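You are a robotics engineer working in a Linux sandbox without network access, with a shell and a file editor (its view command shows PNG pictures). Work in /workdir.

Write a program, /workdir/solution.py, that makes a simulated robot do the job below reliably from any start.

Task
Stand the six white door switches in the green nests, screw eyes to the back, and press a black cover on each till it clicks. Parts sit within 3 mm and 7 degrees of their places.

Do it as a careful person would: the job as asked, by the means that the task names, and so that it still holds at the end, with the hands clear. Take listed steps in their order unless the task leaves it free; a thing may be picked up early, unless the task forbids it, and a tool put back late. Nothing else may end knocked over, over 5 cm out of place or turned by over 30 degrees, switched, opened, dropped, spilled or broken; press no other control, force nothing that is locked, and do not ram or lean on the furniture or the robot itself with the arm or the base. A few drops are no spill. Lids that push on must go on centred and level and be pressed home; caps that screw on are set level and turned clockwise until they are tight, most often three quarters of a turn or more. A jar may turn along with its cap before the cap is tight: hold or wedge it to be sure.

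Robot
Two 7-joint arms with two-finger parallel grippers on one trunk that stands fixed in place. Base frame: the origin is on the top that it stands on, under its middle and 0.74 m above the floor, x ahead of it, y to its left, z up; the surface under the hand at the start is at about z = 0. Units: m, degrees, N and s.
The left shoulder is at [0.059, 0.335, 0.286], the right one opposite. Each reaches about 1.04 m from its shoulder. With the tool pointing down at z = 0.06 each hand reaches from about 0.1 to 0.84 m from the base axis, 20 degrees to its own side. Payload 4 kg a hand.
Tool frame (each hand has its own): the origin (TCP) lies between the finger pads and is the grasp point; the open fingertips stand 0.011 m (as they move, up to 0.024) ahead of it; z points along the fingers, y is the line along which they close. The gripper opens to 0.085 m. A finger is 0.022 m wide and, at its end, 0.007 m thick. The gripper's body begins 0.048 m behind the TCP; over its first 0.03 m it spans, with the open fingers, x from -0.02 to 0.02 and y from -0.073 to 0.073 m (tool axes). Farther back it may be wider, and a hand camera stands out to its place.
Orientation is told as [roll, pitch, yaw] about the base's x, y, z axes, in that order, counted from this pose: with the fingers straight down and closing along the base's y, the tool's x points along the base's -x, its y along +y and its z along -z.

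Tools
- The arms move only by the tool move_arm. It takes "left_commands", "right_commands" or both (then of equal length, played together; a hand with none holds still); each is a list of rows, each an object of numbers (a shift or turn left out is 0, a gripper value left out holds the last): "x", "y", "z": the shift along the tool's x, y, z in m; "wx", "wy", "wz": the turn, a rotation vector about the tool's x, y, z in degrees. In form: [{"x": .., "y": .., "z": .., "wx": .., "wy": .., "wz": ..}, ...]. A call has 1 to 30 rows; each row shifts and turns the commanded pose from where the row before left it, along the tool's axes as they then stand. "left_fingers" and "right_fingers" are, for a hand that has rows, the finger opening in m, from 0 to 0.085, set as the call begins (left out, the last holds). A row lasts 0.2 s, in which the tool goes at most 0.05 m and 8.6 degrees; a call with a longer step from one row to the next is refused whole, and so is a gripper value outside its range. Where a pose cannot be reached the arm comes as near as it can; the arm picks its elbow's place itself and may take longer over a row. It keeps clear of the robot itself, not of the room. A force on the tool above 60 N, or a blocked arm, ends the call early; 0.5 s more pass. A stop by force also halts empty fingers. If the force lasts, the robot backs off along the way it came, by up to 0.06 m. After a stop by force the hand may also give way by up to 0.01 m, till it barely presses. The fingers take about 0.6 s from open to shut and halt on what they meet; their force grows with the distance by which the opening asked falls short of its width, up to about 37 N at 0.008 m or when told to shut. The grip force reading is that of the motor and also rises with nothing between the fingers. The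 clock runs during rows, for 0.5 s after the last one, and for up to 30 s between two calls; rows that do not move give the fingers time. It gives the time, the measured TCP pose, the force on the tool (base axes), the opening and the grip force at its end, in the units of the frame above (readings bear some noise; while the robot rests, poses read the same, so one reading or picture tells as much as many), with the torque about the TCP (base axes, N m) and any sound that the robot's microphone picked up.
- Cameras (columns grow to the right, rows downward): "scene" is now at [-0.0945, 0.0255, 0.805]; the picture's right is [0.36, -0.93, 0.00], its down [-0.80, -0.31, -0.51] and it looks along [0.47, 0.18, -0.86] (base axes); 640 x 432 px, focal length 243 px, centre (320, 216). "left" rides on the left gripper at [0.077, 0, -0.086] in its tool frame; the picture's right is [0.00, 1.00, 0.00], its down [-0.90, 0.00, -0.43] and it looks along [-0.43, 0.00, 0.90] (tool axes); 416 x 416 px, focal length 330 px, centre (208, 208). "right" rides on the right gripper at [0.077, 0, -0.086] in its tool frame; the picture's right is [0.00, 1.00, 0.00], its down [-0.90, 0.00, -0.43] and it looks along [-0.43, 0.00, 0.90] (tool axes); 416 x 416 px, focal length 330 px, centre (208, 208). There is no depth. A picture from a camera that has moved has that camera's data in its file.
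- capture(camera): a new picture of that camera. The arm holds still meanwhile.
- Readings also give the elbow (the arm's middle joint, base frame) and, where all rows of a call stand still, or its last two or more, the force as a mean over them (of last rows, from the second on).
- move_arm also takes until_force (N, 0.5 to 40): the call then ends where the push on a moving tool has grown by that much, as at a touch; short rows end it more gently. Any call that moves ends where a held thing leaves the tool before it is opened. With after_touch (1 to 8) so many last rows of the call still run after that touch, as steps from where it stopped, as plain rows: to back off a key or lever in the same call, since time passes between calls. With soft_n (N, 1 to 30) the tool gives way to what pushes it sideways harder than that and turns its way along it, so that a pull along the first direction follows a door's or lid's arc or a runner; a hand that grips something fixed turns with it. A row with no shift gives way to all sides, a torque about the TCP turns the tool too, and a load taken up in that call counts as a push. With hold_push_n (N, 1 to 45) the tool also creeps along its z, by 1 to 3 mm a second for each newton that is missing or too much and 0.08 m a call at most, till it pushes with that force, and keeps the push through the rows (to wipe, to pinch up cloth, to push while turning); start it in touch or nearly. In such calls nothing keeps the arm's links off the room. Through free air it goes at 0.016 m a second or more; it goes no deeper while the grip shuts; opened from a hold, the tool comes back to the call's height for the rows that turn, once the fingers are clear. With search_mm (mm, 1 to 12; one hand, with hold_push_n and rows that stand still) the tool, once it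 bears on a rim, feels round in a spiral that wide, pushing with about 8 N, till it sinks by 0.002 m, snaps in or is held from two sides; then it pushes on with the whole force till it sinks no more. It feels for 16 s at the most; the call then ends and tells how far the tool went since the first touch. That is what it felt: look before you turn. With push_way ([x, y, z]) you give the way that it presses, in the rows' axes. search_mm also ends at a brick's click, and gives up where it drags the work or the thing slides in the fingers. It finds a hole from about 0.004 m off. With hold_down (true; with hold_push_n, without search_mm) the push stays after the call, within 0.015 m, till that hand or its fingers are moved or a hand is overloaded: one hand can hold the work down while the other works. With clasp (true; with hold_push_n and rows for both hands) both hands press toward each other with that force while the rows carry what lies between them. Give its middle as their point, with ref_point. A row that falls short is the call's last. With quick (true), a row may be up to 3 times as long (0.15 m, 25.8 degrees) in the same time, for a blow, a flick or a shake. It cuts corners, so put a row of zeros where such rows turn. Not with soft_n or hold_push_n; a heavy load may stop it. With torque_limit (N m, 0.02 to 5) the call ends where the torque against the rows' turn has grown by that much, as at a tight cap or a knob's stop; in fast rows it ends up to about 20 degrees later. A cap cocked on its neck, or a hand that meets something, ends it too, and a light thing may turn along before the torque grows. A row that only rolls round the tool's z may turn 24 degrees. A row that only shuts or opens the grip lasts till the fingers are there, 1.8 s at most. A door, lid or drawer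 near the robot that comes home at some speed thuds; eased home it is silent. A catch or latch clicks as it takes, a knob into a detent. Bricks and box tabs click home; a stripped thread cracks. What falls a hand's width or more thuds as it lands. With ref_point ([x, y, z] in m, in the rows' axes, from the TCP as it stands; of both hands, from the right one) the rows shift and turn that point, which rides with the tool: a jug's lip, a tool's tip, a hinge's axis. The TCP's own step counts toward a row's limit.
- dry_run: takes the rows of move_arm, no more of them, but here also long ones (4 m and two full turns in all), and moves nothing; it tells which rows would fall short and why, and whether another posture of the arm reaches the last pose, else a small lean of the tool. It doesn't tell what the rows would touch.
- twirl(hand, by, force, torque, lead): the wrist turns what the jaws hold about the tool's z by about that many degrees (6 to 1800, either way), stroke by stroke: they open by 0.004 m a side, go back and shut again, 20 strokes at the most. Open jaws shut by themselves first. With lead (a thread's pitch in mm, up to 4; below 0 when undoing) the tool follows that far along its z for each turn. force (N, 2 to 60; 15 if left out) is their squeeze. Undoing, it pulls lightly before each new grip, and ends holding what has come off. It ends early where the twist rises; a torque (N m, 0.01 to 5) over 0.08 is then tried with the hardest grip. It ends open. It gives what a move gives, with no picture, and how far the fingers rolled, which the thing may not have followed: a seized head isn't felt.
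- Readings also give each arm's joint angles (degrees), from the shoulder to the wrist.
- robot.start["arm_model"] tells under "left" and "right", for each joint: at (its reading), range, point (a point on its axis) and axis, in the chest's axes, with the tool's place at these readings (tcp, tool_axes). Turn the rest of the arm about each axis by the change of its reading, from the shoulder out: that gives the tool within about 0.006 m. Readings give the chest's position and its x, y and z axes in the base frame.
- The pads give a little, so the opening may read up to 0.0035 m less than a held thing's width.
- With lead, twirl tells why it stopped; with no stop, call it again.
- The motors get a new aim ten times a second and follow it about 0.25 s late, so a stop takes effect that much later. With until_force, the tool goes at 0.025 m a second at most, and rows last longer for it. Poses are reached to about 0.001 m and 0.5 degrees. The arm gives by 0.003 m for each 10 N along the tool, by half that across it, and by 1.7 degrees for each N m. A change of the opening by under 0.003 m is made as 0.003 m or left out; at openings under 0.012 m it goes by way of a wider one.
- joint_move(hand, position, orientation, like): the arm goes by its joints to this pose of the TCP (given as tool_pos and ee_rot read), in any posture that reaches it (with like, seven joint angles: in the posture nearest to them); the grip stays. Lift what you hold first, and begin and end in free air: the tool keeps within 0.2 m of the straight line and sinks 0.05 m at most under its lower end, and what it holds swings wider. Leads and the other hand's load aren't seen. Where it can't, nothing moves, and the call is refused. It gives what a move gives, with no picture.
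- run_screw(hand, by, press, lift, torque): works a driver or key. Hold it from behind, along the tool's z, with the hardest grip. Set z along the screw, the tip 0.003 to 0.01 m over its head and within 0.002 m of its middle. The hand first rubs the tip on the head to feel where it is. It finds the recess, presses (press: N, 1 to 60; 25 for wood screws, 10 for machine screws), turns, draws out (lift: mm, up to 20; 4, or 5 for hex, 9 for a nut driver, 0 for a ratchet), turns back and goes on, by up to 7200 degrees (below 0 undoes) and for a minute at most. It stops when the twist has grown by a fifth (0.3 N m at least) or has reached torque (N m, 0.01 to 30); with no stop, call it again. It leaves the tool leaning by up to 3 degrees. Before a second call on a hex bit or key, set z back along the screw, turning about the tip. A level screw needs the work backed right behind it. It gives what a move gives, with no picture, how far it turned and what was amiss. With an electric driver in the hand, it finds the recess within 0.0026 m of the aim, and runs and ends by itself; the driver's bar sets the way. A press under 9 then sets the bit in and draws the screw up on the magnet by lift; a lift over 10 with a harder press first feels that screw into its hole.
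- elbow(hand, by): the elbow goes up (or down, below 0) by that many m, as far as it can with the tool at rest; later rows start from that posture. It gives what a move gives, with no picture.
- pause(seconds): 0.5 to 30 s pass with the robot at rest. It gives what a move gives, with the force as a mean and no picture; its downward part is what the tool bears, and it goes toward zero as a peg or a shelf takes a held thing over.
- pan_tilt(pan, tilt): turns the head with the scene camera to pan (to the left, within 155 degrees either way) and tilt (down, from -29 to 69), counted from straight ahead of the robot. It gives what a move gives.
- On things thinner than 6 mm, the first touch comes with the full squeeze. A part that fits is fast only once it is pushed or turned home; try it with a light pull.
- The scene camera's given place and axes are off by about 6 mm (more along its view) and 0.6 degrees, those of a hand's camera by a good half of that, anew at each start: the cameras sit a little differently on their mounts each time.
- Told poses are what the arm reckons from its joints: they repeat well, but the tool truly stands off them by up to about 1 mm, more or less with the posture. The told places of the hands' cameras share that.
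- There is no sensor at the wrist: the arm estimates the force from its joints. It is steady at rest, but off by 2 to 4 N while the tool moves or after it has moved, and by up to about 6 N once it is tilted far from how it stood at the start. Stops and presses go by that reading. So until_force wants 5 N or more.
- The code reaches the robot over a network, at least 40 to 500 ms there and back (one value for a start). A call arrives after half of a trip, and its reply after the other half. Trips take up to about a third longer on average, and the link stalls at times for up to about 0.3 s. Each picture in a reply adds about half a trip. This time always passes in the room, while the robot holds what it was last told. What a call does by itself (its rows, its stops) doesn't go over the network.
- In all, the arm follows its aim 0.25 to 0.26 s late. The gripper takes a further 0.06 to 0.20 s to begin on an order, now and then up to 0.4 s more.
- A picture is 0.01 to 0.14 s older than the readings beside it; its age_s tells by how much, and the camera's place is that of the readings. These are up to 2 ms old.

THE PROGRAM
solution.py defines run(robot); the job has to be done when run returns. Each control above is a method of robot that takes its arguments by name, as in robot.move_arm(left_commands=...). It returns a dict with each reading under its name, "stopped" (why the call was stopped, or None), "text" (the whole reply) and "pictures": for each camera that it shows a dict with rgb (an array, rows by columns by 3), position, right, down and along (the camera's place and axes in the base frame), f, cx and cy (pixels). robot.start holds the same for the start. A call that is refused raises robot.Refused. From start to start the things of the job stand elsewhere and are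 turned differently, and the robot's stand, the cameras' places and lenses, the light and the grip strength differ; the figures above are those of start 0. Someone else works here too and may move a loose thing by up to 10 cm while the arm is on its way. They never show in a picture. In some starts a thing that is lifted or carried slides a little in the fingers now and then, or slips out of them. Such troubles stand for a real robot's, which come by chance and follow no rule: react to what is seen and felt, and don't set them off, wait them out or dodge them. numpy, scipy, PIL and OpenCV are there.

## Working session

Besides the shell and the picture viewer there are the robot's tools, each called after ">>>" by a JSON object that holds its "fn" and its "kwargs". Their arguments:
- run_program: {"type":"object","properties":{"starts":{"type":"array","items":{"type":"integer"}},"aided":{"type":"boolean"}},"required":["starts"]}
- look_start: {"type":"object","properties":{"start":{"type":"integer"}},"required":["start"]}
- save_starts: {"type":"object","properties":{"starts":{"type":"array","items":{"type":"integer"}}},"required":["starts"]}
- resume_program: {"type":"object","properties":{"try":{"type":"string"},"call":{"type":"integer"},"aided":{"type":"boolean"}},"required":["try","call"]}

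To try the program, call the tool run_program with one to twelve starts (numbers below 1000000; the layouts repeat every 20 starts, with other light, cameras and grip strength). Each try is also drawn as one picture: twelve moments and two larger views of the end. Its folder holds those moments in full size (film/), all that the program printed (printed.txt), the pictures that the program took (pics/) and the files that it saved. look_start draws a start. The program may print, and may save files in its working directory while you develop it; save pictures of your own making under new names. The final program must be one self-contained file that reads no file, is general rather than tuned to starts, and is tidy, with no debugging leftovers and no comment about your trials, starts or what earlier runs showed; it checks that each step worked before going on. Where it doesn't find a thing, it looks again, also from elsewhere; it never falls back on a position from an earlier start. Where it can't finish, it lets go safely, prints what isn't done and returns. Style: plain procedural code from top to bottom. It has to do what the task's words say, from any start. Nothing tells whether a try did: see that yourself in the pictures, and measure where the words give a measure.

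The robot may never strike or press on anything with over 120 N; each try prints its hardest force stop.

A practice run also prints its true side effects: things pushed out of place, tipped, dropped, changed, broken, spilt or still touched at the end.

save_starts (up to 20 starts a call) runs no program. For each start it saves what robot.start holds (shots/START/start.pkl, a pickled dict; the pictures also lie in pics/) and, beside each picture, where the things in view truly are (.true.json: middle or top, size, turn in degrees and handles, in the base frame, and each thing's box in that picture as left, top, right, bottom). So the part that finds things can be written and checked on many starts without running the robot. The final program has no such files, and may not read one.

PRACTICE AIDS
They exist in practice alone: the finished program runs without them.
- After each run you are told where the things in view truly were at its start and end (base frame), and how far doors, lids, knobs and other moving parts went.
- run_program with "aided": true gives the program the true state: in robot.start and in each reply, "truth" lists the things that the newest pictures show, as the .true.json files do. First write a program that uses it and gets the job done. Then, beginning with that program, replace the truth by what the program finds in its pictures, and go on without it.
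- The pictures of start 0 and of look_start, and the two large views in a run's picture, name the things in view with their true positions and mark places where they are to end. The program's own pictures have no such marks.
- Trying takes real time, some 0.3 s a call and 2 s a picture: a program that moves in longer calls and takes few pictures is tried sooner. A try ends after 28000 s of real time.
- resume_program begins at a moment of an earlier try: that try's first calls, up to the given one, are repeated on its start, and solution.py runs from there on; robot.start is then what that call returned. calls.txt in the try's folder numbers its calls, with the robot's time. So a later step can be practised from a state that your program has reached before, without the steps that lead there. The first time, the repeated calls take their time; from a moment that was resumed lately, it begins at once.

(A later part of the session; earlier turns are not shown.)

```bash
cd /workdir && wc -l src/* && cat src/1_shapes.py
```

```text
  268 src/1_shapes.py
  493 src/2_vision.py
  193 src/3_moves.py
  342 src/4_job.py
   79 src/5_debug.py
   30 src/x_collect.py
 1405 total
"""Stand six door switches in the nests of the fixture and press a cover on each.

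Lengths are in mm and angles in degrees. A pose is a 4 x 4 matrix, in the base frame unless said otherwise.
Things are found by fitting the edges of their known shapes to the pictures of the hand cameras.
"""
import math
from collections import Counter
from functools import lru_cache
from itertools import islice, product
from types import SimpleNamespace as Record

import cv2
import numpy as np
from numpy.linalg import inv
from scipy.spatial import KDTree
from scipy.spatial.transform import Rotation


# ---------------------------------------------------------------- poses

def turn(x=0.0, y=0.0, z=0.0):
    return Rotation.from_euler("xyz", [x, y, z], degrees=True).as_matrix()


def frame(place=(0, 0, 0), axes=None):
    pose = np.eye(4)
    pose[:3, 3] = place
    if axes is not None:
        pose[:3, :3] = axes
    return pose


def apply(pose, points):
    return np.asarray(points, float) @ pose[:3, :3].T + pose[:3, 3]


def raised(pose, by):
    return frame((0, 0, by)) @ pose


def nudge(step):
    """The pose change for a shift and a rotation vector."""
    return frame(step[:3], Rotation.from_rotvec(step[3:], degrees=True).as_matrix())


def gap(start, end):
    """The shift and the rotation vector from one pose to another, in the axes of the first."""
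    change = inv(start) @ end
    return np.r_[change[:3, 3], Rotation.from_matrix(change[:3, :3]).as_rotvec(degrees=True)]


def close(one, other, mm, degrees):
    step = gap(one, other)
    return length(step[:3]) <= mm and length(step[3:]) <= degrees


def length(vectors):
    return np.linalg.norm(vectors, axis=-1)


def unit(vectors):
    return vectors / np.maximum(length(vectors), 1e-9)[..., None]


def swing(start, end):
    """The rotation vector that takes one direction to another by the shortest way."""
    axis = np.cross(start, end)
    return unit(axis) * math.degrees(math.atan2(length(axis), np.dot(start, end)))


# ---------------------------------------------------------------- shapes

UP = np.array([0.0, 0.0, 1.0])


def rect(x0, x1, half):
    return np.array([[x0, -half], [x1, -half], [x1, half], [x0, half]], float)


def arc(x, y, radius, start=0, end=337.5, count=16):
    angles = np.radians(np.linspace(start, end, count))
    return np.c_[x + radius * np.cos(angles), y + radius * np.sin(angles)]


def at_height(outline, z):
    return np.c_[outline, np.full(len(outline), float(z))]


def solid(outline, z0, z1, upper=None, show=("bottom", "top", "side"), skip=lambda a, b: False, hollow=0.0):
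    """A convex piece over an anticlockwise outline, hollow from below to some depth.

    An edge is its two ends and the normals of its two faces; show and skip say which edges can be seen in a picture.
    """
    low, high = at_height(outline, z0), at_height(outline if upper is None else upper, z1)
    side = unit(np.cross(np.roll(low, -1, 0) - low, high - low))
    edges = []
    for i in range(len(low)):
        kinds = dict(bottom=(low[i - 1], low[i], -UP, side[i - 1]), top=(high[i - 1], high[i], UP, side[i - 1]),
                     side=(low[i], high[i], side[i - 1], side[i]))
        edges += [kinds[name] for name in show if not skip(*kinds[name][:2])]
    planes = np.r_[np.c_[side, (side * low).sum(1)], [[0, 0, 1, z1], [0, 0, -1, -z0 - hollow]]]
    return Record(edges=edges, planes=[planes], corners=[np.r_[low, high]])


def rim(outline, z, facing=UP):
    """The outline of a hole in a level face."""
    points = at_height(outline, z)
    return Record(edges=[(points[i - 1], points[i], facing, 0 * UP) for i in range(len(points))], planes=[], corners=[])


def moved(piece, pose):
    axes, place = pose[:3, :3], pose[:3, 3]
    return Record(edges=[(apply(pose, a), apply(pose, b), axes @ m, axes @ n) for a, b, m, n in piece.edges],
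                  planes=[np.c_[p[:, :3] @ axes.T, p[:, 3] + p[:, :3] @ axes.T @ place] for p in piece.planes],
                  corners=[apply(pose, corners) for corners in piece.corners])


def shape_of(pieces, spacing):
    """Join pieces into a shape: points along its edges, and its convex bodies as planes and as corners."""
    rows = []
    for a, b, m, n in (edge for piece in pieces for edge in piece.edges):
        count = max(1, round(length(b - a) / spacing))
        rows += [np.r_[a + (b - a) * (i + 0.5) / count, unit(b - a), m, n] for i in range(count)]
    rows = np.array(rows)
    corners = [c for piece in pieces for c in piece.corners]
    return Record(points=rows[:, :3], ways=rows[:, 3:6], normals=(rows[:, 6:9], rows[:, 9:]), corners=corners,
                  planes=[p for piece in pieces for p in piece.planes], hull=np.vstack(corners))


NESTS = [frame((x, y, 0)) for x in (37, -37) for y in (54, 0, -54)]
PLATE = rect(-71.4, 79.6, 87.5)
PLATE_TOP = 10.0
PIN = solid(arc(23.7, 0, 4.25), 21, 34.3, show=["top"])


def fixture_shape():
    """The origin is on the bench under the middle of the six pockets; x points to the pins that bear the eyes."""
    nest = [solid(rect(-17.8, 17.8, 12), PLATE_TOP, 26, skip=lambda a, b: min(a[0], b[0]) > 0 and a[2] < 25),
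            rim(rect(-13.8, 13.8, 8.9), 26),
            solid(rect(17.8, 30, 12), PLATE_TOP, 21, skip=lambda a, b: max(a[0], b[0]) < 19), PIN]
    plate = solid(PLATE, 0, PLATE_TOP, show=["top", "side"])
    return shape_of([plate] + [moved(piece, place) for place in NESTS for piece in nest], 2.0)


def switch_shape():
    """The origin is under the middle of the body; x points to the screw eye and z along the plunger."""
    flange = np.r_[[[-13.2, -8.7]], arc(21.9, 0, 8.7, -90, 90, 13), [[-13.2, 8.7]]]
    return shape_of([
        solid(rect(-11.5, 0.9, 6.8), 0, 24.5, show=["bottom", "side"], skip=lambda a, b: a[0] > 0 and b[2] > 20),
        solid(rect(0.88, 0.9, 6.8), 0, 6.5, show=["side"], skip=lambda a, b: a[0] < 0.89),
        solid(rect(0.9, 3.8, 6.8), 8.2, 24.5, show=[]),
        solid(rect(3.8, 11.5, 6.8), 6.5, 24.5, show=["bottom", "side"], skip=lambda a, b: a[0] < 4 and b[2] > 20),
        solid(flange, 24.5, 26),
        rim(arc(22.4, 0, 3.5), 26),
        rim(arc(22.4, 0, 3.5), 24.5, -UP),
        rim(rect(4.2, 10.2, 5.2), 6.5, -UP),
        solid(rect(-11.9, 8.9, 7.2), 26, 27.3, show=["top"]),
        solid(arc(-4.6, 0, 2.6), 27.3, 38.5)], 1.0)


def cover_shape():
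    """The origin is under the middle; x points to the hole and z along the boot."""
    square_end = np.r_[arc(-20.4, 6.6, 4.2, 90, 180, 5), arc(-20.4, -6.6, 4.2, 180, 270, 5), [[0.4, -10.8], [0.4, 10.8]]]
    round_end = np.r_[[[0.4, -10.8]], arc(13.9, 0, 10.8, -90, 90, 13), [[0.4, 10.8]]]
    return shape_of([
        solid(square_end, 0, 5.6, skip=lambda a, b: min(a[0], b[0]) > 0, hollow=4.5),
        solid(round_end, 0, 6.8, skip=lambda a, b: max(a[0], b[0]) < 1 and a[2] < 1, hollow=4.5),
        rim(np.r_[[[-21.6, -7.8]], arc(13.9, 0, 7.8, -90, 90, 9), [[-21.6, 7.8]]], 0, -UP),
        rim(arc(-13.6, 0, 4.8), 4.5, -UP),
        rim(arc(14.2, 0, 3.7), 4.5, -UP),
        rim(arc(13.8, 0, 4.8), 6.8),
        solid(arc(-13.6, 0, 10.7), 5.6, 9, show=[]),
        solid(arc(-13.6, 0, 10.7), 9, 15.4, arc(-13.6, 0, 5.65), show=["bottom", "side"]),
        solid(arc(-13.6, 0, 4.9), 15.4, 18.7, show=["top", "side"])], 1.0)


def fingertip(opening):
    """How far the fingertips stand ahead of the TCP."""
    return math.sqrt(57.15 ** 2 - (opening / 2 - 5.5) ** 2) - 32.4


@lru_cache(None)
def pads_shape(opening):
    """The two finger pads, in the tool frame."""
    tip, inner, outer = fingertip(opening), opening / 2 + 0.2, opening / 2 + 6.85
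    root = tip - 37.4
    outline = np.r_[[[-10.9, root], [10.9, root]], arc(6, tip - 4.9, 4.9, 0, 90, 4), arc(-6, tip - 4.9, 4.9, 90, 180, 4)]
    pieces = []
    for side in (1, -1):
        pad = solid(outline, *sorted((side * inner, side * outer)),
                    skip=lambda a, b: min(a[0], b[0]) < (10.8 if a[2] == b[2] == side * outer else 0 if a[2] != b[2] else -99))
        seam = side * (inner + 1.5)
        pad.edges.append((np.array([10.9, root, seam]), np.array([10.9, tip - 4.9, seam]), np.eye(3)[0], 0 * UP))
        pieces.append(moved(pad, frame(axes=turn(90))))
    return shape_of(pieces, 1.0)


def finger_pieces(opening):
    """Bodies that enclose the fingers, their links and the palm, in the tool frame."""
    tip, y = fingertip(opening), opening / 2
    knuckle = 60 + 13 * math.sin(opening / 54)
    outlines = [([(y, tip - 38), (y + 7.2, tip - 38), (y + 7.2, tip), (y, tip)], 11),
                ([(y + 7, tip - 40), (y + 15, tip - 40), (y + 13.5, tip - 6), (y + 7, tip - 6)], 8),
                ([(6, -85), (45, -92), (knuckle, -78), (y + 31, tip - 44), (y + 10, tip - 36), (y, tip - 42)], 20)]
    across = frame(axes=[[0, 0, 1], [1, 0, 0], [0, 1, 0]])
    finger = [moved(solid(np.array(outline, float), -half, half), across) for outline, half in outlines]
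    return finger + [moved(piece, frame(axes=turn(z=180))) for piece in finger] + [solid(rect(-20, 20, 26), -100, -48)]


@lru_cache(None)
def fingers_shape(opening):
    return shape_of(finger_pieces(opening), 4.0)


@lru_cache(None)
def hand_points(opening):
    """Points all over the gripper, its cameras and the wrist, in the tool frame."""
    rest = [solid(arc(0, 0, 41), -250, -98), solid(arc(0, 0, 52), -360, -250),
            solid(rect(35, 97, 18), -125, -82), solid(rect(30, 80, 48), -172, -135)]
    fingers = fingers_shape(opening)
    return np.r_[fingers.points, fingers.hull, shape_of(rest, 10.0).points]


# ---------------------------------------------------------------- what is known of the robot and the parts

DOWN = np.diag([-1.0, 1.0, -1.0])
MOUNT = frame((77, 0, -86), turn(y=-25.5) @ turn(z=90))
SIDE = dict(left=1, right=-1)
SHOULDER = {hand: np.array([60.0, 330.0 * side, 286.0]) for hand, side in SIDE.items()}
WRIST = np.array([0.0, 0.0, -309.0])
PARKING = dict(left=40, right=0)
OPEN = 85
PLAYS = (15, 7)


def grasp(tip, axes, width, play):
    """A way to hold a part: the pose of the tool in the part's frame when the fingertips end at tip."""
    return Record(pose=frame(tip - axes[:, 2] * fingertip(width), axes), width=width, opening=round(width + play))


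def fitting_grasps(leans, tip_x, tip_z, width):
    """Grasps that close along a part's y, with the wrist leaning along its x and the camera on either side."""
    return [grasp(np.array([tip_x(lean), 0, tip_z + 11 * abs(math.sin(math.radians(lean)))]),
                  turn(y=lean) @ DOWN @ turn(z=flip), width, play) for play, flip, lean in product(PLAYS, (0, 180), leans)]


FIXTURE = fixture_shape()
BRIGHT_SPOTS = shape_of([solid(rect(-69, -59.4, 35.5), 9, PLATE_TOP)] + [moved(PIN, nest) for nest in NESTS]
                        + [solid(arc(x, y, 4.2), PLATE_TOP, 14) for x, y in product((-62.4, 70.6), (-80.5, 80.5))], 10.0)
NEST_TOP = shape_of([solid(rect(-10, 26, 6), 35, 36)], 10.0)

# seat: the pose in its nest; hover: the height over it at which the part is still free to move sideways;
# rests: how it can lie on the bench, the usual way first; releases: tilts from which it settles in the usual way;
# fitting: grasps to fit it with; pinches: middle, axis and width of the pairs of faces by which it can be shifted.
SWITCH = Record(name="switch", level=1, shape=switch_shape(), middle=np.array([2.0, 0, 17]), seat=frame((0.4, 0, PLATE_TOP)), hover=21, shade=(60, math.inf),
                rests=[turn(y=43), turn(y=-94), turn(x=95), turn(x=-95), turn(y=160)],
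                releases=[turn(y=43), turn(y=5), turn(y=65)],
                fitting=fitting_grasps((-15, -24, -33, -43, -5), lambda lean: 0.5, 17.8, 17.6),
                pinches=[((0.5, 0, 25), 1, 17.6), ((14, 0, 25), 1, 17.6), ((8.7, 0, 25), 0, 43.8)])
COVER = Record(name="cover", level=2, shape=cover_shape(), middle=np.array([-2.0, 0, 6]), seat=frame((9.2, 0, 33)), hover=19, shade=(0, 110),
               rests=[turn(), turn(y=162), turn(x=100), turn(x=-100)],
               releases=[turn(), turn(x=25), turn(x=-25), turn(y=58), turn(y=-58)],
               fitting=fitting_grasps((0, -10, 10), lambda lean: -3 - 0.15 * lean, 1.4, 22.4),
               pinches=[((-3, 0, 4), 1, 22.4), ((0, 0, 4), 0, 49.5), ((-14, 0, 4), 1, 22.4), ((8, 0, 4), 1, 22.4)])

job = Record()
```

```bash
cd /workdir && cat src/2_vision.py
```

```text
# ---------------------------------------------------------------- fitting shapes to pictures

def picture(shot, hand, tool, opening):
    """A picture with its brightness evened out, the pixels that aren't blue bench, and the edges by direction."""
    rgb = cv2.GaussianBlur(shot["rgb"].astype(np.float32), (0, 0), 0.5)
    red, green, blue = np.moveaxis(cv2.GaussianBlur(rgb, (0, 0), 0.7), 2, 0)
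    tint = (blue - red) / (blue + red + 10)
    bluish = (tint > 0.6 * np.percentile(tint, 95)) & (blue > green) & (blue > 0.6 * np.percentile(blue, 90))
    bench_tint, bench_blue = (np.median(tint[bluish]), np.median(blue[bluish])) if bluish.any() else (1.0, 255.0)
    other = np.maximum((0.8 - tint / bench_tint) / 0.4, (0.55 - blue / bench_blue) / 0.25)
    greens = green > 1.06 * np.maximum(red, blue) + 2
    rgb *= 200 / bench_blue
    soft = cv2.GaussianBlur(np.sqrt(rgb + 8), (0, 0), 0.6)
    lines = cv2.Canny(np.clip(soft * 12, 0, 255).astype(np.uint8), 18, 30, L2gradient=True) > 0
    return Record(hand=hand, tool=tool, opening=opening, camera=tool @ job.mount[hand], rgb=rgb, greens=greens,
                  other=(other > 0.5) | greens, edges=edge_maps(soft), lines=lines, size=np.array(blue.shape[::-1]),
                  focal=shot["f"], centre=np.array([shot["cx"], shot["cy"]]) - 0.5)


def edge_maps(soft):
    """How clearly each pixel lies on an edge, for eight directions of the edge's normal."""
    across, down = (cv2.Sobel(soft, cv2.CV_32F, *order, scale=1 / 8) for order in ((1, 0), (0, 1)))
    slope = [length(across * math.cos(angle) + down * math.sin(angle)) for angle in np.arange(8) * math.pi / 8]
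    return np.array([cv2.GaussianBlur(np.tanh(np.maximum(slope[i] - slope[i - 4], 0) / 0.5), (0, 0), 0.6) for i in range(8)])


def project(pic, points):
    """Pixels of points that are given in the camera's frame."""
    return points[..., :2] / np.maximum(points[..., 2:], 1) * pic.focal + pic.centre


def pixel_size(pic, place):
    return max(apply(inv(pic.camera), place)[2], 50) / pic.focal


def pixel_normals(pic, points, ways):
    along = unit(project(pic, points + 0.1 * ways) - project(pic, points))
    return np.stack([-along[..., 1], along[..., 0]], -1)


def on_level(pic, pixels, z):
    """Where the rays through pixels meet the height z."""
    flat = (np.asarray(pixels, float) - pic.centre) / pic.focal
    rays = np.concatenate([flat, np.ones_like(flat[..., :1])], -1) @ pic.camera[:3, :3].T
    return pic.camera[:3, 3] + rays * (z - pic.camera[2, 3]) / np.minimum(rays[..., 2:], -0.05)


def hidden(points, eye, shape):
    """Which points have a body of the shape between them and the eye."""
    behind = np.zeros(len(points), bool)
    for planes in shape.planes:
        rate = (eye - points) @ planes[:, :3].T
        part = (planes[:, 3] - 0.1 - points @ planes[:, :3].T) / np.where(np.abs(rate) < 1e-9, 1e-9, rate)
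        enter, leave = np.where(rate < 0, part, -np.inf).max(1), np.where(rate >= 0, part, np.inf).min(1)
        behind |= (enter < leave) & (leave > 0) & (enter < 1)
    return behind


def visible(pic, shape, pose, blockers):
    """The indices of the shape's edge points that the picture shows. A blocker is a shape and its pose."""
    eye = apply(inv(pose), pic.camera[:3, 3])
    sight = unit(eye - shape.points)
    first, second = ((sight * normal).sum(1) for normal in shape.normals)
    crease = (shape.normals[0] * shape.normals[1]).sum(1) < 0.8
    pixels = project(pic, apply(inv(pic.camera) @ pose, shape.points))
    index = np.flatnonzero(((first * second < 0) | crease & (np.maximum(first, second) > 0))
                           & (np.abs((sight * shape.ways).sum(1)) < 0.97)
                           & (pixels > 4).all(1) & (pixels < pic.size - 5).all(1))
    for other, place in [(shape, pose)] + blockers:
        index = index[~hidden(apply(inv(place) @ pose, shape.points[index]), apply(inv(place), pic.camera[:3, 3]), other)]
    return index


def edge_score(pic, points, ways):
    """How well edge points in the camera's frame lie on edges of the picture, from 0 to 1."""
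    normals = pixel_normals(pic, points, ways)
    direction = np.rint(np.arctan2(normals[..., 1], normals[..., 0]) * 8 / math.pi).astype(int) % 8
    pixels = np.clip(np.rint(project(pic, points)), 0, pic.size - 1).astype(int)
    return pic.edges[direction, pixels[..., 1], pixels[..., 0]].sum(-1) / max(points.shape[-2], 30)


def find_edges(pic, points, ways, reach):
    """For each point, the nearest clear edge within reach pixels along its normal: place, normal and weight."""
    pixels, normals = project(pic, points), pixel_normals(pic, points, ways)
    offsets = np.arange(-reach - 1.5, reach + 1.51, 0.5)
    profile = 0
    for aside in (-1, 0, 1):
        grid = ((pixels + aside * normals[:, ::-1] * (1, -1))[:, None] + offsets[:, None] * normals[:, None]).astype(np.float32)
        profile = profile + cv2.remap(pic.rgb, grid[..., 0], grid[..., 1], cv2.INTER_CUBIC, borderMode=cv2.BORDER_REPLICATE) / 3
    slope, offsets = length(profile[:, 3:] - profile[:, :-3]), (offsets[3:] + offsets[:-3]) / 2
    inner = slope[:, 1:-1]
    worth = np.sqrt(inner) * np.exp(-(offsets[1:-1] / reach) ** 2) * (inner >= slope[:, :-2]) * (inner > slope[:, 2:])
    best = worth.argmax(1) + 1
    before, peak, after = (slope[np.arange(len(best)), best + k] for k in (-1, 0, 1))
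    weights = np.clip((peak - 4) / 14, 0, 1) * (worth.max(1) > 0)
    offset = offsets[best] + np.clip(0.25 * (before - after) / np.minimum(before - 2 * peak + after, -1e-6), -0.5, 0.5)
    return pixels + offset[:, None] * normals, normals, weights


def refine(pics, shape, pose, pivot, spread, blockers, start=(0,) * 6, reaches=(4, 3, 2, 1.5)):
    """Pull a shape onto the edges of the pictures; gives its pose and its edge score.

    It shifts and turns in the pivot's frame, where spread says how uncertain the given pose is.
    """
    step, local, prior = np.array(start, float), inv(pivot) @ pose, np.diag(1 / np.square(spread))
    views = []
    for pic in pics:
        index = visible(pic, shape, pivot @ nudge(step) @ local, blockers(pic))
        if len(index) > 20:
            views.append((pic, inv(pic.camera) @ pivot, apply(local, shape.points[index]), shape.ways[index] @ local[:3, :3].T))

    def in_camera(to_camera, points, ways):
        whole = to_camera @ nudge(step)
        return apply(whole, points), ways @ whole[:3, :3].T

    for reach in reaches:
        found = [find_edges(view[0], *in_camera(*view[1:]), reach) for view in views]
        for _ in range(3):
            normal_matrix, pull = prior.copy(), -prior @ step
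            for (pic, to_camera, points, ways), (pixels, normals, weights) in zip(views, found):
                seen = in_camera(to_camera, points, ways)[0]
                miss = ((project(pic, seen) - pixels) * normals).sum(1)
                by_shift = np.c_[normals, -(normals * seen[:, :2]).sum(1) / seen[:, 2]] * pic.focal / seen[:, 2:]
                by_shift = by_shift @ to_camera[:3, :3]
                slopes = np.c_[by_shift, np.radians(np.cross(points @ nudge(step)[:3, :3].T, by_shift))]
                weighted = slopes.T * (0.7 * weights / (1 + (miss / (0.3 * reach)) ** 2) ** 2)
                normal_matrix, pull = normal_matrix + weighted @ slopes, pull - weighted @ miss
            step += np.linalg.solve(normal_matrix, pull)
    scores = []
    for pic, *edges in views:
        points, ways = in_camera(*edges)
        pixels, _, weights = find_edges(pic, points, ways, 2)
        scores.append((np.sqrt(weights) * np.exp(-(length(pixels - project(pic, points)) / 0.9) ** 2)).mean())
    return pivot @ nudge(step) @ local, float(np.mean(scores)) if scores else 0.0


def search(pics, shape, pose, pivot, spread, blockers, grid, tries=3):
    """Like refine, but from the best of a grid of steps, which gives the values for each of the six freedoms."""
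    steps, local = np.array(list(product(*grid)), float), inv(pivot) @ pose
    turns = Rotation.from_rotvec(steps[:, 3:], degrees=True).as_matrix().transpose(0, 2, 1)
    scores = np.zeros(len(steps))
    for pic in pics:
        index = visible(pic, shape, pose, blockers(pic))
        index = index[::len(index) // 100 + 1]
        to_camera = inv(pic.camera) @ pivot
        points = apply(to_camera, apply(local, shape.points[index]) @ turns + steps[:, None, :3])
        scores += edge_score(pic, points, shape.ways[index] @ local[:3, :3].T @ turns @ to_camera[:3, :3].T)
    fits = [refine(pics, shape, pose, pivot, spread, blockers)]
    for _ in range(tries):
        best = steps[scores.argmax()]
        fits.append(refine(pics, shape, pose, pivot, spread, blockers, best, (3, 2, 2, 1.5)))
        scores[length((steps - best) / spread) < 0.6] = 0
    return max(fits, key=lambda fit: fit[1])


def span(half, step):
    return np.arange(-half, half + 0.01, step)


def silhouette(pic, things, grow=0, corner=(0, 0), size=None):
    """The pixels that things cover, each a shape and its pose, in the whole picture or in a window of it."""
    mask = np.zeros(tuple(pic.size if size is None else size)[::-1], np.uint8)
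    for shape, pose in things:
        to_camera = inv(pic.camera) @ pose
        for corners in shape.corners:
            pixels = np.clip(project(pic, apply(to_camera, corners)) - corner, -2e4, 2e4)
            cv2.fillConvexPoly(mask, cv2.convexHull(np.rint(pixels * 8).astype(np.int32)), 1, shift=3)
    return grown(mask, grow)


def grown(mask, by):
    return cv2.dilate(mask.astype(np.uint8), disc(by)) > 0


def disc(radius):
    return cv2.getStructuringElement(cv2.MORPH_ELLIPSE, (2 * radius + 1,) * 2)


# ---------------------------------------------------------------- the map of the bench

CELL = 2.0
MAP_CORNER = np.array([-300.0, -900.0])
MAP_SIZE = (900, 600)
TALLEST = 280.0


def cells(points):
    """Column and row in the map; columns run along x."""
    return np.clip((points[..., :2] - MAP_CORNER) / CELL, 0, np.array(MAP_SIZE[::-1]) - 1).astype(np.int32)


def from_above(pic, image, z=0.0):
    """An image in the picture's pixels, laid onto the map at the height z."""
    box = np.array([[0, 0], [1, 0], [1, 1], [0, 1]]) * 100.0 + pic.centre - 50
    places = (on_level(pic, box, z)[:, :2] - MAP_CORNER) / CELL - 0.5
    warp = cv2.getPerspectiveTransform(box.astype(np.float32), places.astype(np.float32))
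    return cv2.warpPerspective(image.astype(np.float32), warp, MAP_SIZE[::-1])


def large_regions(mask, area):
    _, labels, stats, _ = cv2.connectedComponentsWithStats(mask.astype(np.uint8))
    return mask & (stats[:, cv2.CC_STAT_AREA] > area)[labels]


def height_map(without=()):
    """How high things stand on the bench. Large unknown regions count as boards that rise towards the back."""
    taken = cv2.morphologyEx((~job.free).astype(np.uint8), cv2.MORPH_OPEN, disc(2)) > 0
    bench = np.flatnonzero(job.free.sum(0) > 100)
    if len(bench):
        taken[:, :bench[0] + 5] = False  # open air before the bench's front edge
    large = large_regions(taken, 6000 / CELL ** 2)
    column = np.arange(MAP_SIZE[1])
    depth = (column - np.maximum.accumulate(np.where(large, -MAP_SIZE[1], column), axis=1)) * CELL
    heights = cv2.dilate(np.where(large, np.minimum(15 + 2.75 * depth, TALLEST), 30 * taken).astype(np.float32), disc(2))
    bodies = [apply(pose, corners) for shape, pose in fixed_things(without) + loose_things(without) for corners in shape.corners]
    bodies += [at_height(arc(*shoulder[:2], 50), 400) for shoulder in SHOULDER.values()] + [at_height(arc(0, 0, 40), 800)]
    known = np.zeros(MAP_SIZE, np.float32)
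    for body in sorted(bodies, key=lambda body: body[:, 2].max()):
        cv2.fillConvexPoly(known, cv2.convexHull(cells(body)), float(body[:, 2].max()))
    return np.maximum(heights, cv2.dilate(known, disc(1)))


def room(heights, points, pose):
    """The least height of the tool's points over what is below them."""
    placed = apply(pose, points)
    column, row = cells(placed).T
    return (placed[:, 2] - heights[row, column]).min()


# ---------------------------------------------------------------- finding things

SURE, LIKELY = 0.55, 0.42  # scores of a loose part's fit


def except_for(parts, without):
    return [part for part in parts if not any(part is other for other in without)]


def fixed_things(without=()):
    if job.fixture is None:
        return []
    return [(FIXTURE, job.fixture)] + [(part.kind.shape, job.fixture @ part.pose) for part in except_for(sum(job.fitted, []), without)]


def loose_things(without=()):
    return [(part.kind.shape, part.pose) for part in except_for(job.loose, without)]


def hand_things(pic):
    held = [(job.held.kind.shape, pic.tool @ job.held.pose)] if job.held else []
    return [(fingers_shape(round(pic.opening)), pic.tool)] + held


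def calibrate(pics):
    """Find where a camera truly sits on its hand, from the pads in pictures at different openings."""
    hand, mounts = pics[0].hand, []
    for pic in pics:
        pic.camera = MOUNT
        pose, score = search([pic], pads_shape(pic.opening), np.eye(4), MOUNT, (3, 3, 6, 0.35, 0.35, 0.35), lambda _: [],
                             (span(8, 0.5), span(8, 0.5), span(15, 1.5), [0], [0], [0]))
        mounts.append((gap(MOUNT, inv(pose) @ MOUNT), score))
        note("calibrate", hand, pic.opening, mounts[-1][0].round(2), round(score, 2))  #D
    if min(score for _, score in mounts) > 0.4 and length(np.ptp([step[:3] for step, _ in mounts], axis=0)) < 1.5:
        job.mount[hand] = MOUNT @ nudge(np.mean([step for step, _ in mounts], 0))
        job.calibrated.add(hand)


def find_fixture(pics):
    """Find the pattern of the six green nests, then fit the fixture's shape there."""
    best = (0.35, None, None)
    for pic in pics:
        greens = from_above(pic, pic.greens, 22)
        for yaw in span(40, 5):
            pattern = np.zeros((131, 131), np.float32)
            for outline, value in [(at_height(PLATE, 0), -1)] + [(apply(nest, at_height(rect(-19, 31, 13), 0)), 1) for nest in NESTS]:
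                cv2.fillConvexPoly(pattern, np.rint((outline @ turn(z=yaw).T)[:, :2] / CELL + 65).astype(np.int32), value)
            pattern /= np.where(pattern > 0, (pattern > 0).sum(), (pattern < 0).sum())
            _, score, _, corner = cv2.minMaxLoc(cv2.matchTemplate(greens, pattern, cv2.TM_CCORR))
            if score > best[0]:
                best = (score, pic, frame((*(MAP_CORNER + (np.array(corner) + 65.5) * CELL), 0), turn(z=yaw)))
    score, pic, pose = best
    note("nest pattern", round(score, 2), pose)  #D
    if pic:
        pose, score = search([pic], FIXTURE, pose, pose, (6, 6, 0.5, 0.05, 0.05, 4), hand_things,
                             (span(9, 1.5), span(9, 1.5), [0], [0], [0], span(4, 1)))
        note("fixture", round(score, 2), pose)  #D
        job.fixture = pose if score > 0.3 else None


def refit_fixture(pic):
    """Bring the fixture's pose into line with this picture; says whether it was seen."""
    blockers = hand_things(pic) + fixed_things()[1:]
    pose, score = search([pic], FIXTURE, job.fixture, job.fixture, (3, 3, 1.5, 0.15, 0.15, 1), lambda _: blockers,
                         (span(6, 0.5), span(6, 0.5), span(3, 1.5), [0], [0], span(1, 0.5)), tries=2)
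    note("  refit fixture", round(score, 2), pose)  #D
    show(pic, FIXTURE, pose, blockers)  #D
    if score > 0.45:
        job.fixture = pose
    return score > 0.45


def middle(part):
    return apply(part.pose, part.kind.middle)


def resting(kind, axes, place, floor=0.0):
    """The pose of a part that lies on the floor with its middle over a place."""
    origin = np.asarray(place[:2]) - (axes @ kind.middle)[:2]
    return frame((*origin, floor - (kind.shape.hull @ axes[2]).min()), axes)


def in_front(pic):
    """What may hide a loose part."""
    return hand_things(pic) + (fixed_things() if pic.stray else [])


def explained(pic, shape, pose, region):
    """The share of the picture's lines in a region that lie on edges of the shape."""
    points = apply(inv(pic.camera) @ pose, shape.points[visible(pic, shape, pose, in_front(pic))])
    lines = np.argwhere(pic.lines & region)[:, ::-1]
    if len(points) == 0 or len(lines) == 0:
        return 0.0
    return float((KDTree(project(pic, points)).query(lines)[0] < math.hypot(1.1, 0.5 * pic.focal / points[0, 2])).mean())


def coverage(pic, part):
    """How well a part fills a patch of the picture's evidence and explains the lines in it, from 0 to 1."""
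    mask, margin = silhouette(pic, [(part.kind.shape, part.pose)]), round(2 / pixel_size(pic, middle(part)))
    inside, around = pic.evidence[mask], pic.evidence[grown(mask, 2 * margin + 2) & ~grown(mask, margin)]
    in_view = np.count_nonzero(inside) > 0.6 * max(len(inside), 30) and not (mask[[0, -1]].any() or mask[:, [0, -1]].any())
    if not (in_view and part.kind.shade[0] < np.median(pic.rgb[mask, 0]) < part.kind.shade[1]):
        return 0.0
    filled, spilt = (inside > 0).sum() / np.count_nonzero(inside), (around > 0).mean()
    part.detail += [(round(explained(pic, part.kind.shape, part.pose, grown(mask, 3) & (pic.evidence != 0)), 2), round(float(filled), 2), round(float(spilt), 2))]  #D
    return filled * (1 - spilt) * explained(pic, part.kind.shape, part.pose, grown(mask, 3) & (pic.evidence != 0))


def fit_loose(pics, kind, pose):
    """Fit a loose part. In a single picture it keeps its height and tilt; in several it is free in all ways."""
    if len(pics) == 1:
        spread, grid = (4, 4, 0.7, 1, 1, 8), (span(5, 1), span(5, 1), [0], [0], [0], span(9, 3))
    else:
        spread, grid = (4, 4, 4, 12, 12, 12), [span(2, 2)] * 3 + [span(12, 6)] * 3
    pose, edges = search(pics, kind.shape, pose, frame(apply(pose, kind.middle)), spread, in_front, grid, tries=1)
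    part = Record(kind=kind, pose=pose, seen=pics[0], stray=len(pics) > 1)
    part.detail = [round(edges, 2)]  #D
    part.score = math.sqrt(edges) * np.mean([coverage(pic, part) for pic in pics])
    return part


def overlap(pic, kind, pose, shifts):
    """For each shift of a part, the evidence that it covers in the picture, in square mm."""
    place = apply(pose, kind.middle)
    size, centre = pixel_size(pic, place), np.rint(project(pic, apply(inv(pic.camera), place)))
    offsets = np.rint(project(pic, apply(inv(pic.camera), place + shifts)) - centre).astype(int)
    half, play = math.ceil(36 / size), np.abs(offsets).max()
    window = cv2.getRectSubPix(pic.evidence, (2 * int(half + play) + 1,) * 2, tuple(centre))
    mask = silhouette(pic, [(kind.shape, pose)], 0, centre - half, (2 * half + 1,) * 2)
    return cv2.matchTemplate(window, mask.astype(np.float32), cv2.TM_CCORR)[offsets[:, 1] + play, offsets[:, 0] + play] * size ** 2


def recognise(pics, guesses, rise, tries):
    """The part that best explains the evidence. A guess is a kind and a rough pose; rise says how unsure its height is."""
    shifts, ranked = np.array(list(product(span(14, 1.5), span(14, 1.5), span(rise, 2)))), []
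    for kind, pose in guesses:
        scores = sum(overlap(pic, kind, pose, shifts) for pic in pics)
        ranked.append((scores.max(), kind, frame(shifts[scores.argmax()]) @ pose))
    ranked.sort(key=lambda guess: -guess[0])
    return max((fit_loose(pics, kind, pose) for _, kind, pose in ranked[:tries]), key=lambda part: part.score)


def patches(pic, z):
    """The patches of evidence that have about the size of a part, each as its place at the height z and its pixels."""
    solid_evidence = cv2.morphologyEx((pic.evidence > 0).astype(np.uint8), cv2.MORPH_OPEN, disc(2))
    count, labels, stats, _ = cv2.connectedComponentsWithStats(solid_evidence)
    for label in range(1, count):
        corner, extent, area = stats[label, :2], stats[label, 2:4], stats[label, 4]
        place = on_level(pic, corner + extent / 2, z)
        size, whole = pixel_size(pic, place), (corner > 0).all() and (corner + extent < pic.size).all()
        if whole and 250 < area * size ** 2 < 3500 and extent.max() * size < 120 and size < 1.6:
            yield place, labels == label


def weigh_pixels(pic, stray=None):
    """Mark each pixel as evidence: 1 for a thing, -1 for background, and 0 for what is hidden or already known.

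    The fixture counts as known, unless a stray part of some kind is sought: that shows by being lighter or darker than the plate.
    """
    things, known, fixture = pic.other, silhouette(pic, hand_things(pic), 4), silhouette(pic, fixed_things(), 2)
    if stray:
        shade = pic.rgb[..., 0] / np.median(np.r_[pic.rgb[fixture & ~pic.greens & ~known, 0], [110] * 100])
        things = things & ~pic.greens & (shade > np.where(fixture, 1.25, 0.6) if stray is SWITCH else shade < np.where(fixture, 0.62, 1))
        doubtful = [part for part in job.loose if part.score < SURE]
        known |= silhouette(pic, [(BRIGHT_SPOTS, job.fixture)] * (stray is SWITCH) + fixed_things()[1:] + loose_things(doubtful), 2)
    else:
        known |= fixture
    pic.stray, pic.evidence = stray, np.where(known, 0, np.where(grown(things & ~known, 1), 1, -1)).astype(np.float32)


def take_stock(pic):
    """Bring the list of loose parts and the map into line with a picture."""
    weigh_pixels(pic)
    job.free |= from_above(pic, (pic.evidence != 0) & ~pic.other | silhouette(pic, fixed_things(), 3)) > 0.5
    doubtful = []
    for part in list(job.loose):
        again = fit_loose([pic], part.kind, part.pose)
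        inside = pic.evidence[silhouette(pic, [(part.kind.shape, part.pose)])]
        if again.score > SURE:
            accept(again)
        elif len(inside) > 100 and (inside < 0).mean() > 0.6:
            job.loose = except_for(job.loose, [part])
            note("  gone", part.kind.name, part.pose)  #D
        else:
            doubtful.append(again)
    unknown = list(patches(pic, 8))
    for place, _ in unknown:
        guesses = [(kind, resting(kind, turn(z=yaw) @ rest, place))
                   for kind in (SWITCH, COVER) for rest in kind.rests for yaw in range(0, 360, 15)]
        doubtful.append(recognise([pic], guesses, rise=0, tries=12))
        if doubtful[-1].score <= LIKELY: note("  unknown", doubtful[-1].kind.name, round(doubtful[-1].score, 2), doubtful[-1].detail, doubtful[-1].pose)  #D
    for part in sorted(doubtful, key=lambda part: -part.score):
        if part.score > LIKELY:
            accept(part)
    for _, patch in unknown:
        if not (silhouette(pic, loose_things()) & patch).any() and pic.evidence[grown(patch, 2)].all():
            job.free &= from_above(pic, patch) < 0.5


def accept(part):
    """List a part that has been seen. A doubtful fit doesn't replace a better one that says otherwise."""
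    pic, rivals = part.seen, [other for other in job.loose if length(middle(other) - middle(part)) < 16]
    for other in rivals:
        alike = other.kind is part.kind and close(other.pose, part.pose, 10, 15)
        if other.seen is pic or not alike and part.score < min(SURE, other.score):
            return
        part.score = max(part.score, alike * other.score)
    note("  see", part.kind.name, round(part.score, 2), part.detail, part.pose)  #D
    show(pic, part.kind.shape, part.pose, hand_things(pic))  #D
    job.loose = except_for(job.loose, rivals) + [part]
    mask = silhouette(pic, [(part.kind.shape, part.pose)], 2)
    job.free |= from_above(pic, grown(mask, 2)) > 0.5
    pic.evidence[mask] = 0


def find_stray(pics, kind, place):
    """The best fit of a part that lies any way up near a place, in pictures taken from several sides."""
    for pic in pics:
        weigh_pixels(pic, kind)
    turns = Rotation.random(1500, random_state=0).as_matrix()
    return recognise(pics, [(kind, frame(place - axes @ kind.middle, axes)) for axes in turns], rise=16, tries=30)


def find_in_hand(pic):
    """The pose of the held part in the tool frame, or None. It counts as having slid only if the picture clearly says so."""
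    part = job.held
    pivot, blockers = pic.tool @ frame((0, 0, fingertip(part.grasp.width) - 4)), [(pads_shape(round(pic.opening, 1)), pic.tool)]
    (near, near_score), (far, far_score) = (
        search([pic], part.kind.shape, pic.tool @ part.pose, pivot, (mm, 0.3, mm, 0.5, degrees, 0.5), lambda _: blockers, grid)
        for mm, degrees, grid in ((0.4, 0.5, (span(1, 0.5), [0], span(1, 0.5), [0], [0], [0])),
                                  (3, 5, (span(12, 1), [0], span(12, 1), [0], span(36, 3), [0]))))
    note("  in hand", *[(round(s, 2), gap(pivot, p @ inv(pic.tool @ part.pose) @ pivot).round(1)) for p, s in ((near, near_score), (far, far_score))], "SLID" * (far_score > near_score + 0.1))  #D
    if far_score > near_score + 0.1:
        near, part.pose = far, inv(pic.tool) @ far
    show(pic, part.kind.shape, near, blockers)  #D
    return inv(pic.tool) @ near if max(near_score, far_score) > 0.42 else None


def seat_pose(kind, nest):
    return job.fixture @ NESTS[nest] @ kind.seat


def nest_level(pic, nest):
    """How many parts a nest holds, going by its colour: green when empty, white for a switch and black for a cover."""
    top = silhouette(pic, [(NEST_TOP, job.fixture @ NESTS[nest])])
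    top &= ~silhouette(pic, hand_things(pic) + loose_things(), 2)
    if top.sum() < 60:
        return None
    note("  level", nest, round(pic.greens[top].mean(), 2), round(np.median(pic.rgb[top, 0])), top.sum())  #D
    return 0 if pic.greens[top].mean() > 0.3 else 1 if np.median(pic.rgb[top, 0]) > 120 else 2


def find_in_nest(pic, kind, nest):
    """The part, with its pose on the fixture, if the picture shows it seated in this nest."""
    seat = seat_pose(kind, nest)
    blockers = hand_things(pic) + fixed_things(without=job.fitted[nest])
    pose, score = refine([pic], kind.shape, seat, seat @ frame(kind.middle), (1.5, 1.5, 1.5, 3, 3, 3), lambda _: blockers,
                         reaches=(5, 3, 2, 1.5))
    note("  in nest", kind.name, nest, round(score, 2), gap(seat, pose).round(2))  #D
    show(pic, kind.shape, pose, blockers)  #D
    seated = score > 0.55 and close(seat, pose, 2.8, 5) and nest_level(pic, nest) == kind.level
    return Record(kind=kind, pose=inv(job.fixture) @ pose) if seated else None
```

```bash
cd /workdir && cat src/3_moves.py
```

```text
# ---------------------------------------------------------------- moving

def tool_pose(hand):
    return frame(np.array(job.reading[hand + "_tool_pos"]) * 1000, turn(*job.reading[hand + "_ee_rot"]) @ DOWN)


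def grip_width(hand):
    return job.reading[hand + "_grip_width"] * 1000


def rows(start, path):
    steps = [gap(a, b) * (0.001, 0.001, 0.001, 1, 1, 1) for a, b in zip([start] + path, path)]
    return [dict(zip(("x", "y", "z", "wx", "wy", "wz"), map(float, step))) for step in steps]


def move(hand, path, **options):
    """Play a list of poses; says whether it ran to its end."""
    for i in range(0, len(path), 30):
        part = path[i:i + 30]
        job.reading = job.robot.move_arm(**{hand + "_commands": rows(job.aim[hand], part)}, **options)
        job.heard += str(job.reading.get("heard", ""))
        note("    move", hand, len(part), options, part[-1], "err", (tool_pose(hand) - part[-1])[:3, 3].round(1), round(length(gap(part[-1], tool_pose(hand))[3:]), 1), "F", job.reading[hand + "_contact_force"], "w", round(grip_width(hand), 1), job.reading["stopped"], job.reading.get("heard", ""), quiet=not (job.reading["stopped"] or job.reading.get("heard") or not close(part[-1], tool_pose(hand), 1.5, 1)))  #D
        job.aim[hand] = tool_pose(hand) if job.reading["stopped"] else part[-1]
        if job.reading["stopped"]:
            return False
    return True


def line(start, end, stride=40.0):
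    step = gap(start, end)
    count = max(1, math.ceil(length(step[:3]) / stride), math.ceil(length(step[3:]) / 8))
    return [start @ nudge(step * (i + 1) / count) for i in range(count)]


def arrive(hand, path):
    """Follow a path through free air to its very end. The aim is kept in step with the readings."""
    goal = path[-1]
    for _ in range(3):
        if not move(hand, path + [goal]):
            return False
        miss = gap(goal, tool_pose(hand))
        if close(goal, tool_pose(hand), 1.5, 1):
            job.aim[hand] = goal @ nudge(0.3 * miss)
            return True
        job.aim[hand] = tool_pose(hand)
        if length(miss[:3]) > 25 or length(job.reading[hand + "_contact_force"]) > 10:
            break
        path = line(job.aim[hand], goal)
    return False


def go_straight(hand, goal):
    return arrive(hand, line(job.aim[hand], goal))


def feel_to(hand, goal, force=8, stride=5):
    """Go straight to a pose, but stop at a touch; says whether there was none."""
    return move(hand, line(job.aim[hand], goal, stride), until_force=force)


def set_fingers(hand, opening):
    if opening == 0 or abs(grip_width(hand) - opening) > 2:
        move(hand, [job.aim[hand]], **{hand + "_fingers": opening / 1000})


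def polar(hand, pose):
    """The wrist's distance and bearing from the shoulder, the TCP's height, the tool's lean, and its roll from that bearing.

    The wrist can't roll through the bearing itself, so paths are made in these terms, with the roll between 0 and 360.
    """
    x, y, _ = apply(pose, WRIST) - SHOULDER[hand]
    lean = swing(-UP, pose[:3, 2])
    upright = nudge(np.r_[0, 0, 0, -lean])[:3, :3] @ pose[:3, :3] @ DOWN
    bearing = math.degrees(math.atan2(y, x))
    roll = (math.degrees(math.atan2(upright[1, 0], upright[0, 0])) - bearing) % 360
    return np.array([math.hypot(x, y), bearing, pose[2, 3], lean[0], lean[1], roll])


def from_polar(hand, values):
    distance, bearing, z, lean_x, lean_y, roll = values
    axes = nudge(np.array([0, 0, 0, lean_x, lean_y, 0]))[:3, :3] @ turn(z=bearing + roll) @ DOWN
    place = SHOULDER[hand] + turn(z=bearing)[:, 0] * distance - axes @ WRIST
    return frame((place[0], place[1], z), axes)


def stretch(hand, pose):
    return length(apply(pose, WRIST) - SHOULDER[hand])


def in_reach(hand, pose):
    values = polar(hand, pose)
    return 255 < stretch(hand, pose) < 715 and values[0] > 170 and 12 < values[5] < 348


def sweep(hand, start, end, timing):
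    """Poses between two sets of polar values. Timing gives for each value the part of the way over which it changes."""
    def pose_at(share):
        return from_polar(hand, start + (end - start) * [np.interp(share, part, (0, 1)) for part in timing])

    shares = np.linspace(0, 1, 21)
    poses = [pose_at(share) for share in shares]
    steps = np.array([gap(a, b) for a, b in zip(poses, poses[1:])])
    effort = np.r_[0, np.cumsum(np.maximum(length(steps[:, :3]) / 36, length(steps[:, 3:]) / 7) + 1e-6)]
    return [pose_at(share) for share in np.interp(np.linspace(0, effort[-1], math.ceil(effort[-1]) + 1), effort, shares)]


def routes(hand, start, goal, points, heights):
    """Clear ways to a pose, the lowest and plainest first: each goes up, across and down."""
    first, last = polar(hand, start), polar(hand, goal)
    if start is job.aim[hand]:
        joints = job.reading[hand + "_joint angles"]
        first[5] += 360 * round((180 - SIDE[hand] * (joints[4] + joints[6]) - first[5]) / 360)
    farthest = max(730, stretch(hand, start) + 1)
    even, early, late = (0, 1), (0, 0.5), (0.5, 1)
    levels = [0] + [level for level in (100, 120, 145, 180, 240, 330) if level > min(start[2, 3], goal[2, 3])]
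    for level, (out, around), turning in product(levels, ((even, even), (early, late), (late, early)), (even, early, late)):
        first[2], last[2] = max(start[2, 3], level), max(goal[2, 3], level)
        across = sweep(hand, first, last, (out, around, out, turning, turning, turning))
        if (all(stretch(hand, pose) < farthest for pose in across)
                and all(room(heights, points, pose) > 10 for a, b in zip(across, across[1:]) for pose in line(a, b, 15))):
            legs = [(start, across[0]), None, (across[-1], goal)]
            yield [line(*leg) if leg else across[1:] for leg in legs if not (leg and close(*leg, 0.01, 0.01))]


def rehearse(hand, legs):
    """Ask the robot whether it can follow these legs."""
    stride = math.ceil(sum(map(len, legs)) / (30 - len(legs)))
    path = [pose for leg in legs for pose in leg[::-stride][::-1]]
    try:
        answer = job.robot.dry_run(**{hand + "_commands": rows(job.aim[hand], path)})
    except job.robot.Refused:
        return False
    if hand + " hand would fall short" in answer: note("    dry run", hand, len(path), str(answer[hand + " hand would fall short"])[:200])  #D
    return hand + " hand would fall short" not in answer


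def carried_points(opening, kind=None, pose=None):
    points = hand_points(round(opening))
    return np.r_[points, apply(pose, kind.shape.hull)] if kind else points


def travel(hand, goal):
    """Take a hand, with what it holds, over everything on the bench to a pose."""
    held = (job.held.kind, job.held.pose) if job.held else ()
    for legs in islice(routes(hand, job.aim[hand], goal, carried_points(grip_width(hand), *held), height_map()), 6):
        if rehearse(hand, legs):
            job.parked.discard(hand)
            return all(arrive(hand, leg) for leg in legs)
    return False


def park(hand):
    """Hold an arm up at its own side. There is a wall on the right, so that arm points straight ahead."""
    for distance, z, roll in product((380, 300), (340, 200), (180, polar(hand, job.aim[hand])[5])):
        if hand not in job.parked and travel(hand, from_polar(hand, (distance, PARKING[hand], z, 0, 0, roll))):
            job.parked.add(hand)
    if hand not in job.parked: note("park failed", hand)  #D


def make_way_for(hand):
    park("left" if hand == "right" else "right")


def capture(hand):
    shot = job.robot.capture(camera=hand)["pictures"][hand]
    axes = Rotation.from_matrix(np.c_[shot["right"], shot["down"], shot["along"]]).as_matrix() @ MOUNT[:3, :3].T
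    return picture(shot, hand, frame(tool_pose(hand)[:3, 3], axes), grip_width(hand))


def view(target, distance, variant=0, hands=tuple(SIDE)):
    """Take a picture of a place on the bench from about straight above, with an empty hand. Variants look from other sides."""
    heights, options = height_map(), []
    for hand, yaw, lean in product(hands, range(0, 360, 30), (25, 10, -5)):
        axes = turn(y=lean, z=yaw) @ DOWN
        pose = frame(np.array([*target[:2], 0]) - axes @ apply(MOUNT, (0, 0, distance)), axes)
        if in_reach(hand, pose) and room(heights, hand_points(OPEN), pose) > 10:
            values, now = polar(hand, pose), polar(hand, job.aim[hand])
            cost = abs(lean - (10 if variant else 25)) * 15 + abs(values[0] - 450) * 0.5 + 100 * (hand in job.parked)
            options.append((cost + abs(abs(values[5] - now[5]) - (120 if variant else 0)) * 0.6, hand, pose))
    for _, hand, pose in sorted(options, key=lambda option: option[0])[:10]:
        make_way_for(hand)
        if travel(hand, pose):
            if hand not in job.calibrated:
                set_fingers(hand, 40)
                narrow = capture(hand)
                set_fingers(hand, OPEN)
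                calibrate([narrow, capture(hand)])
            set_fingers(hand, OPEN)
            return capture(hand)
    note("no view of", target)  #D
    return None
```

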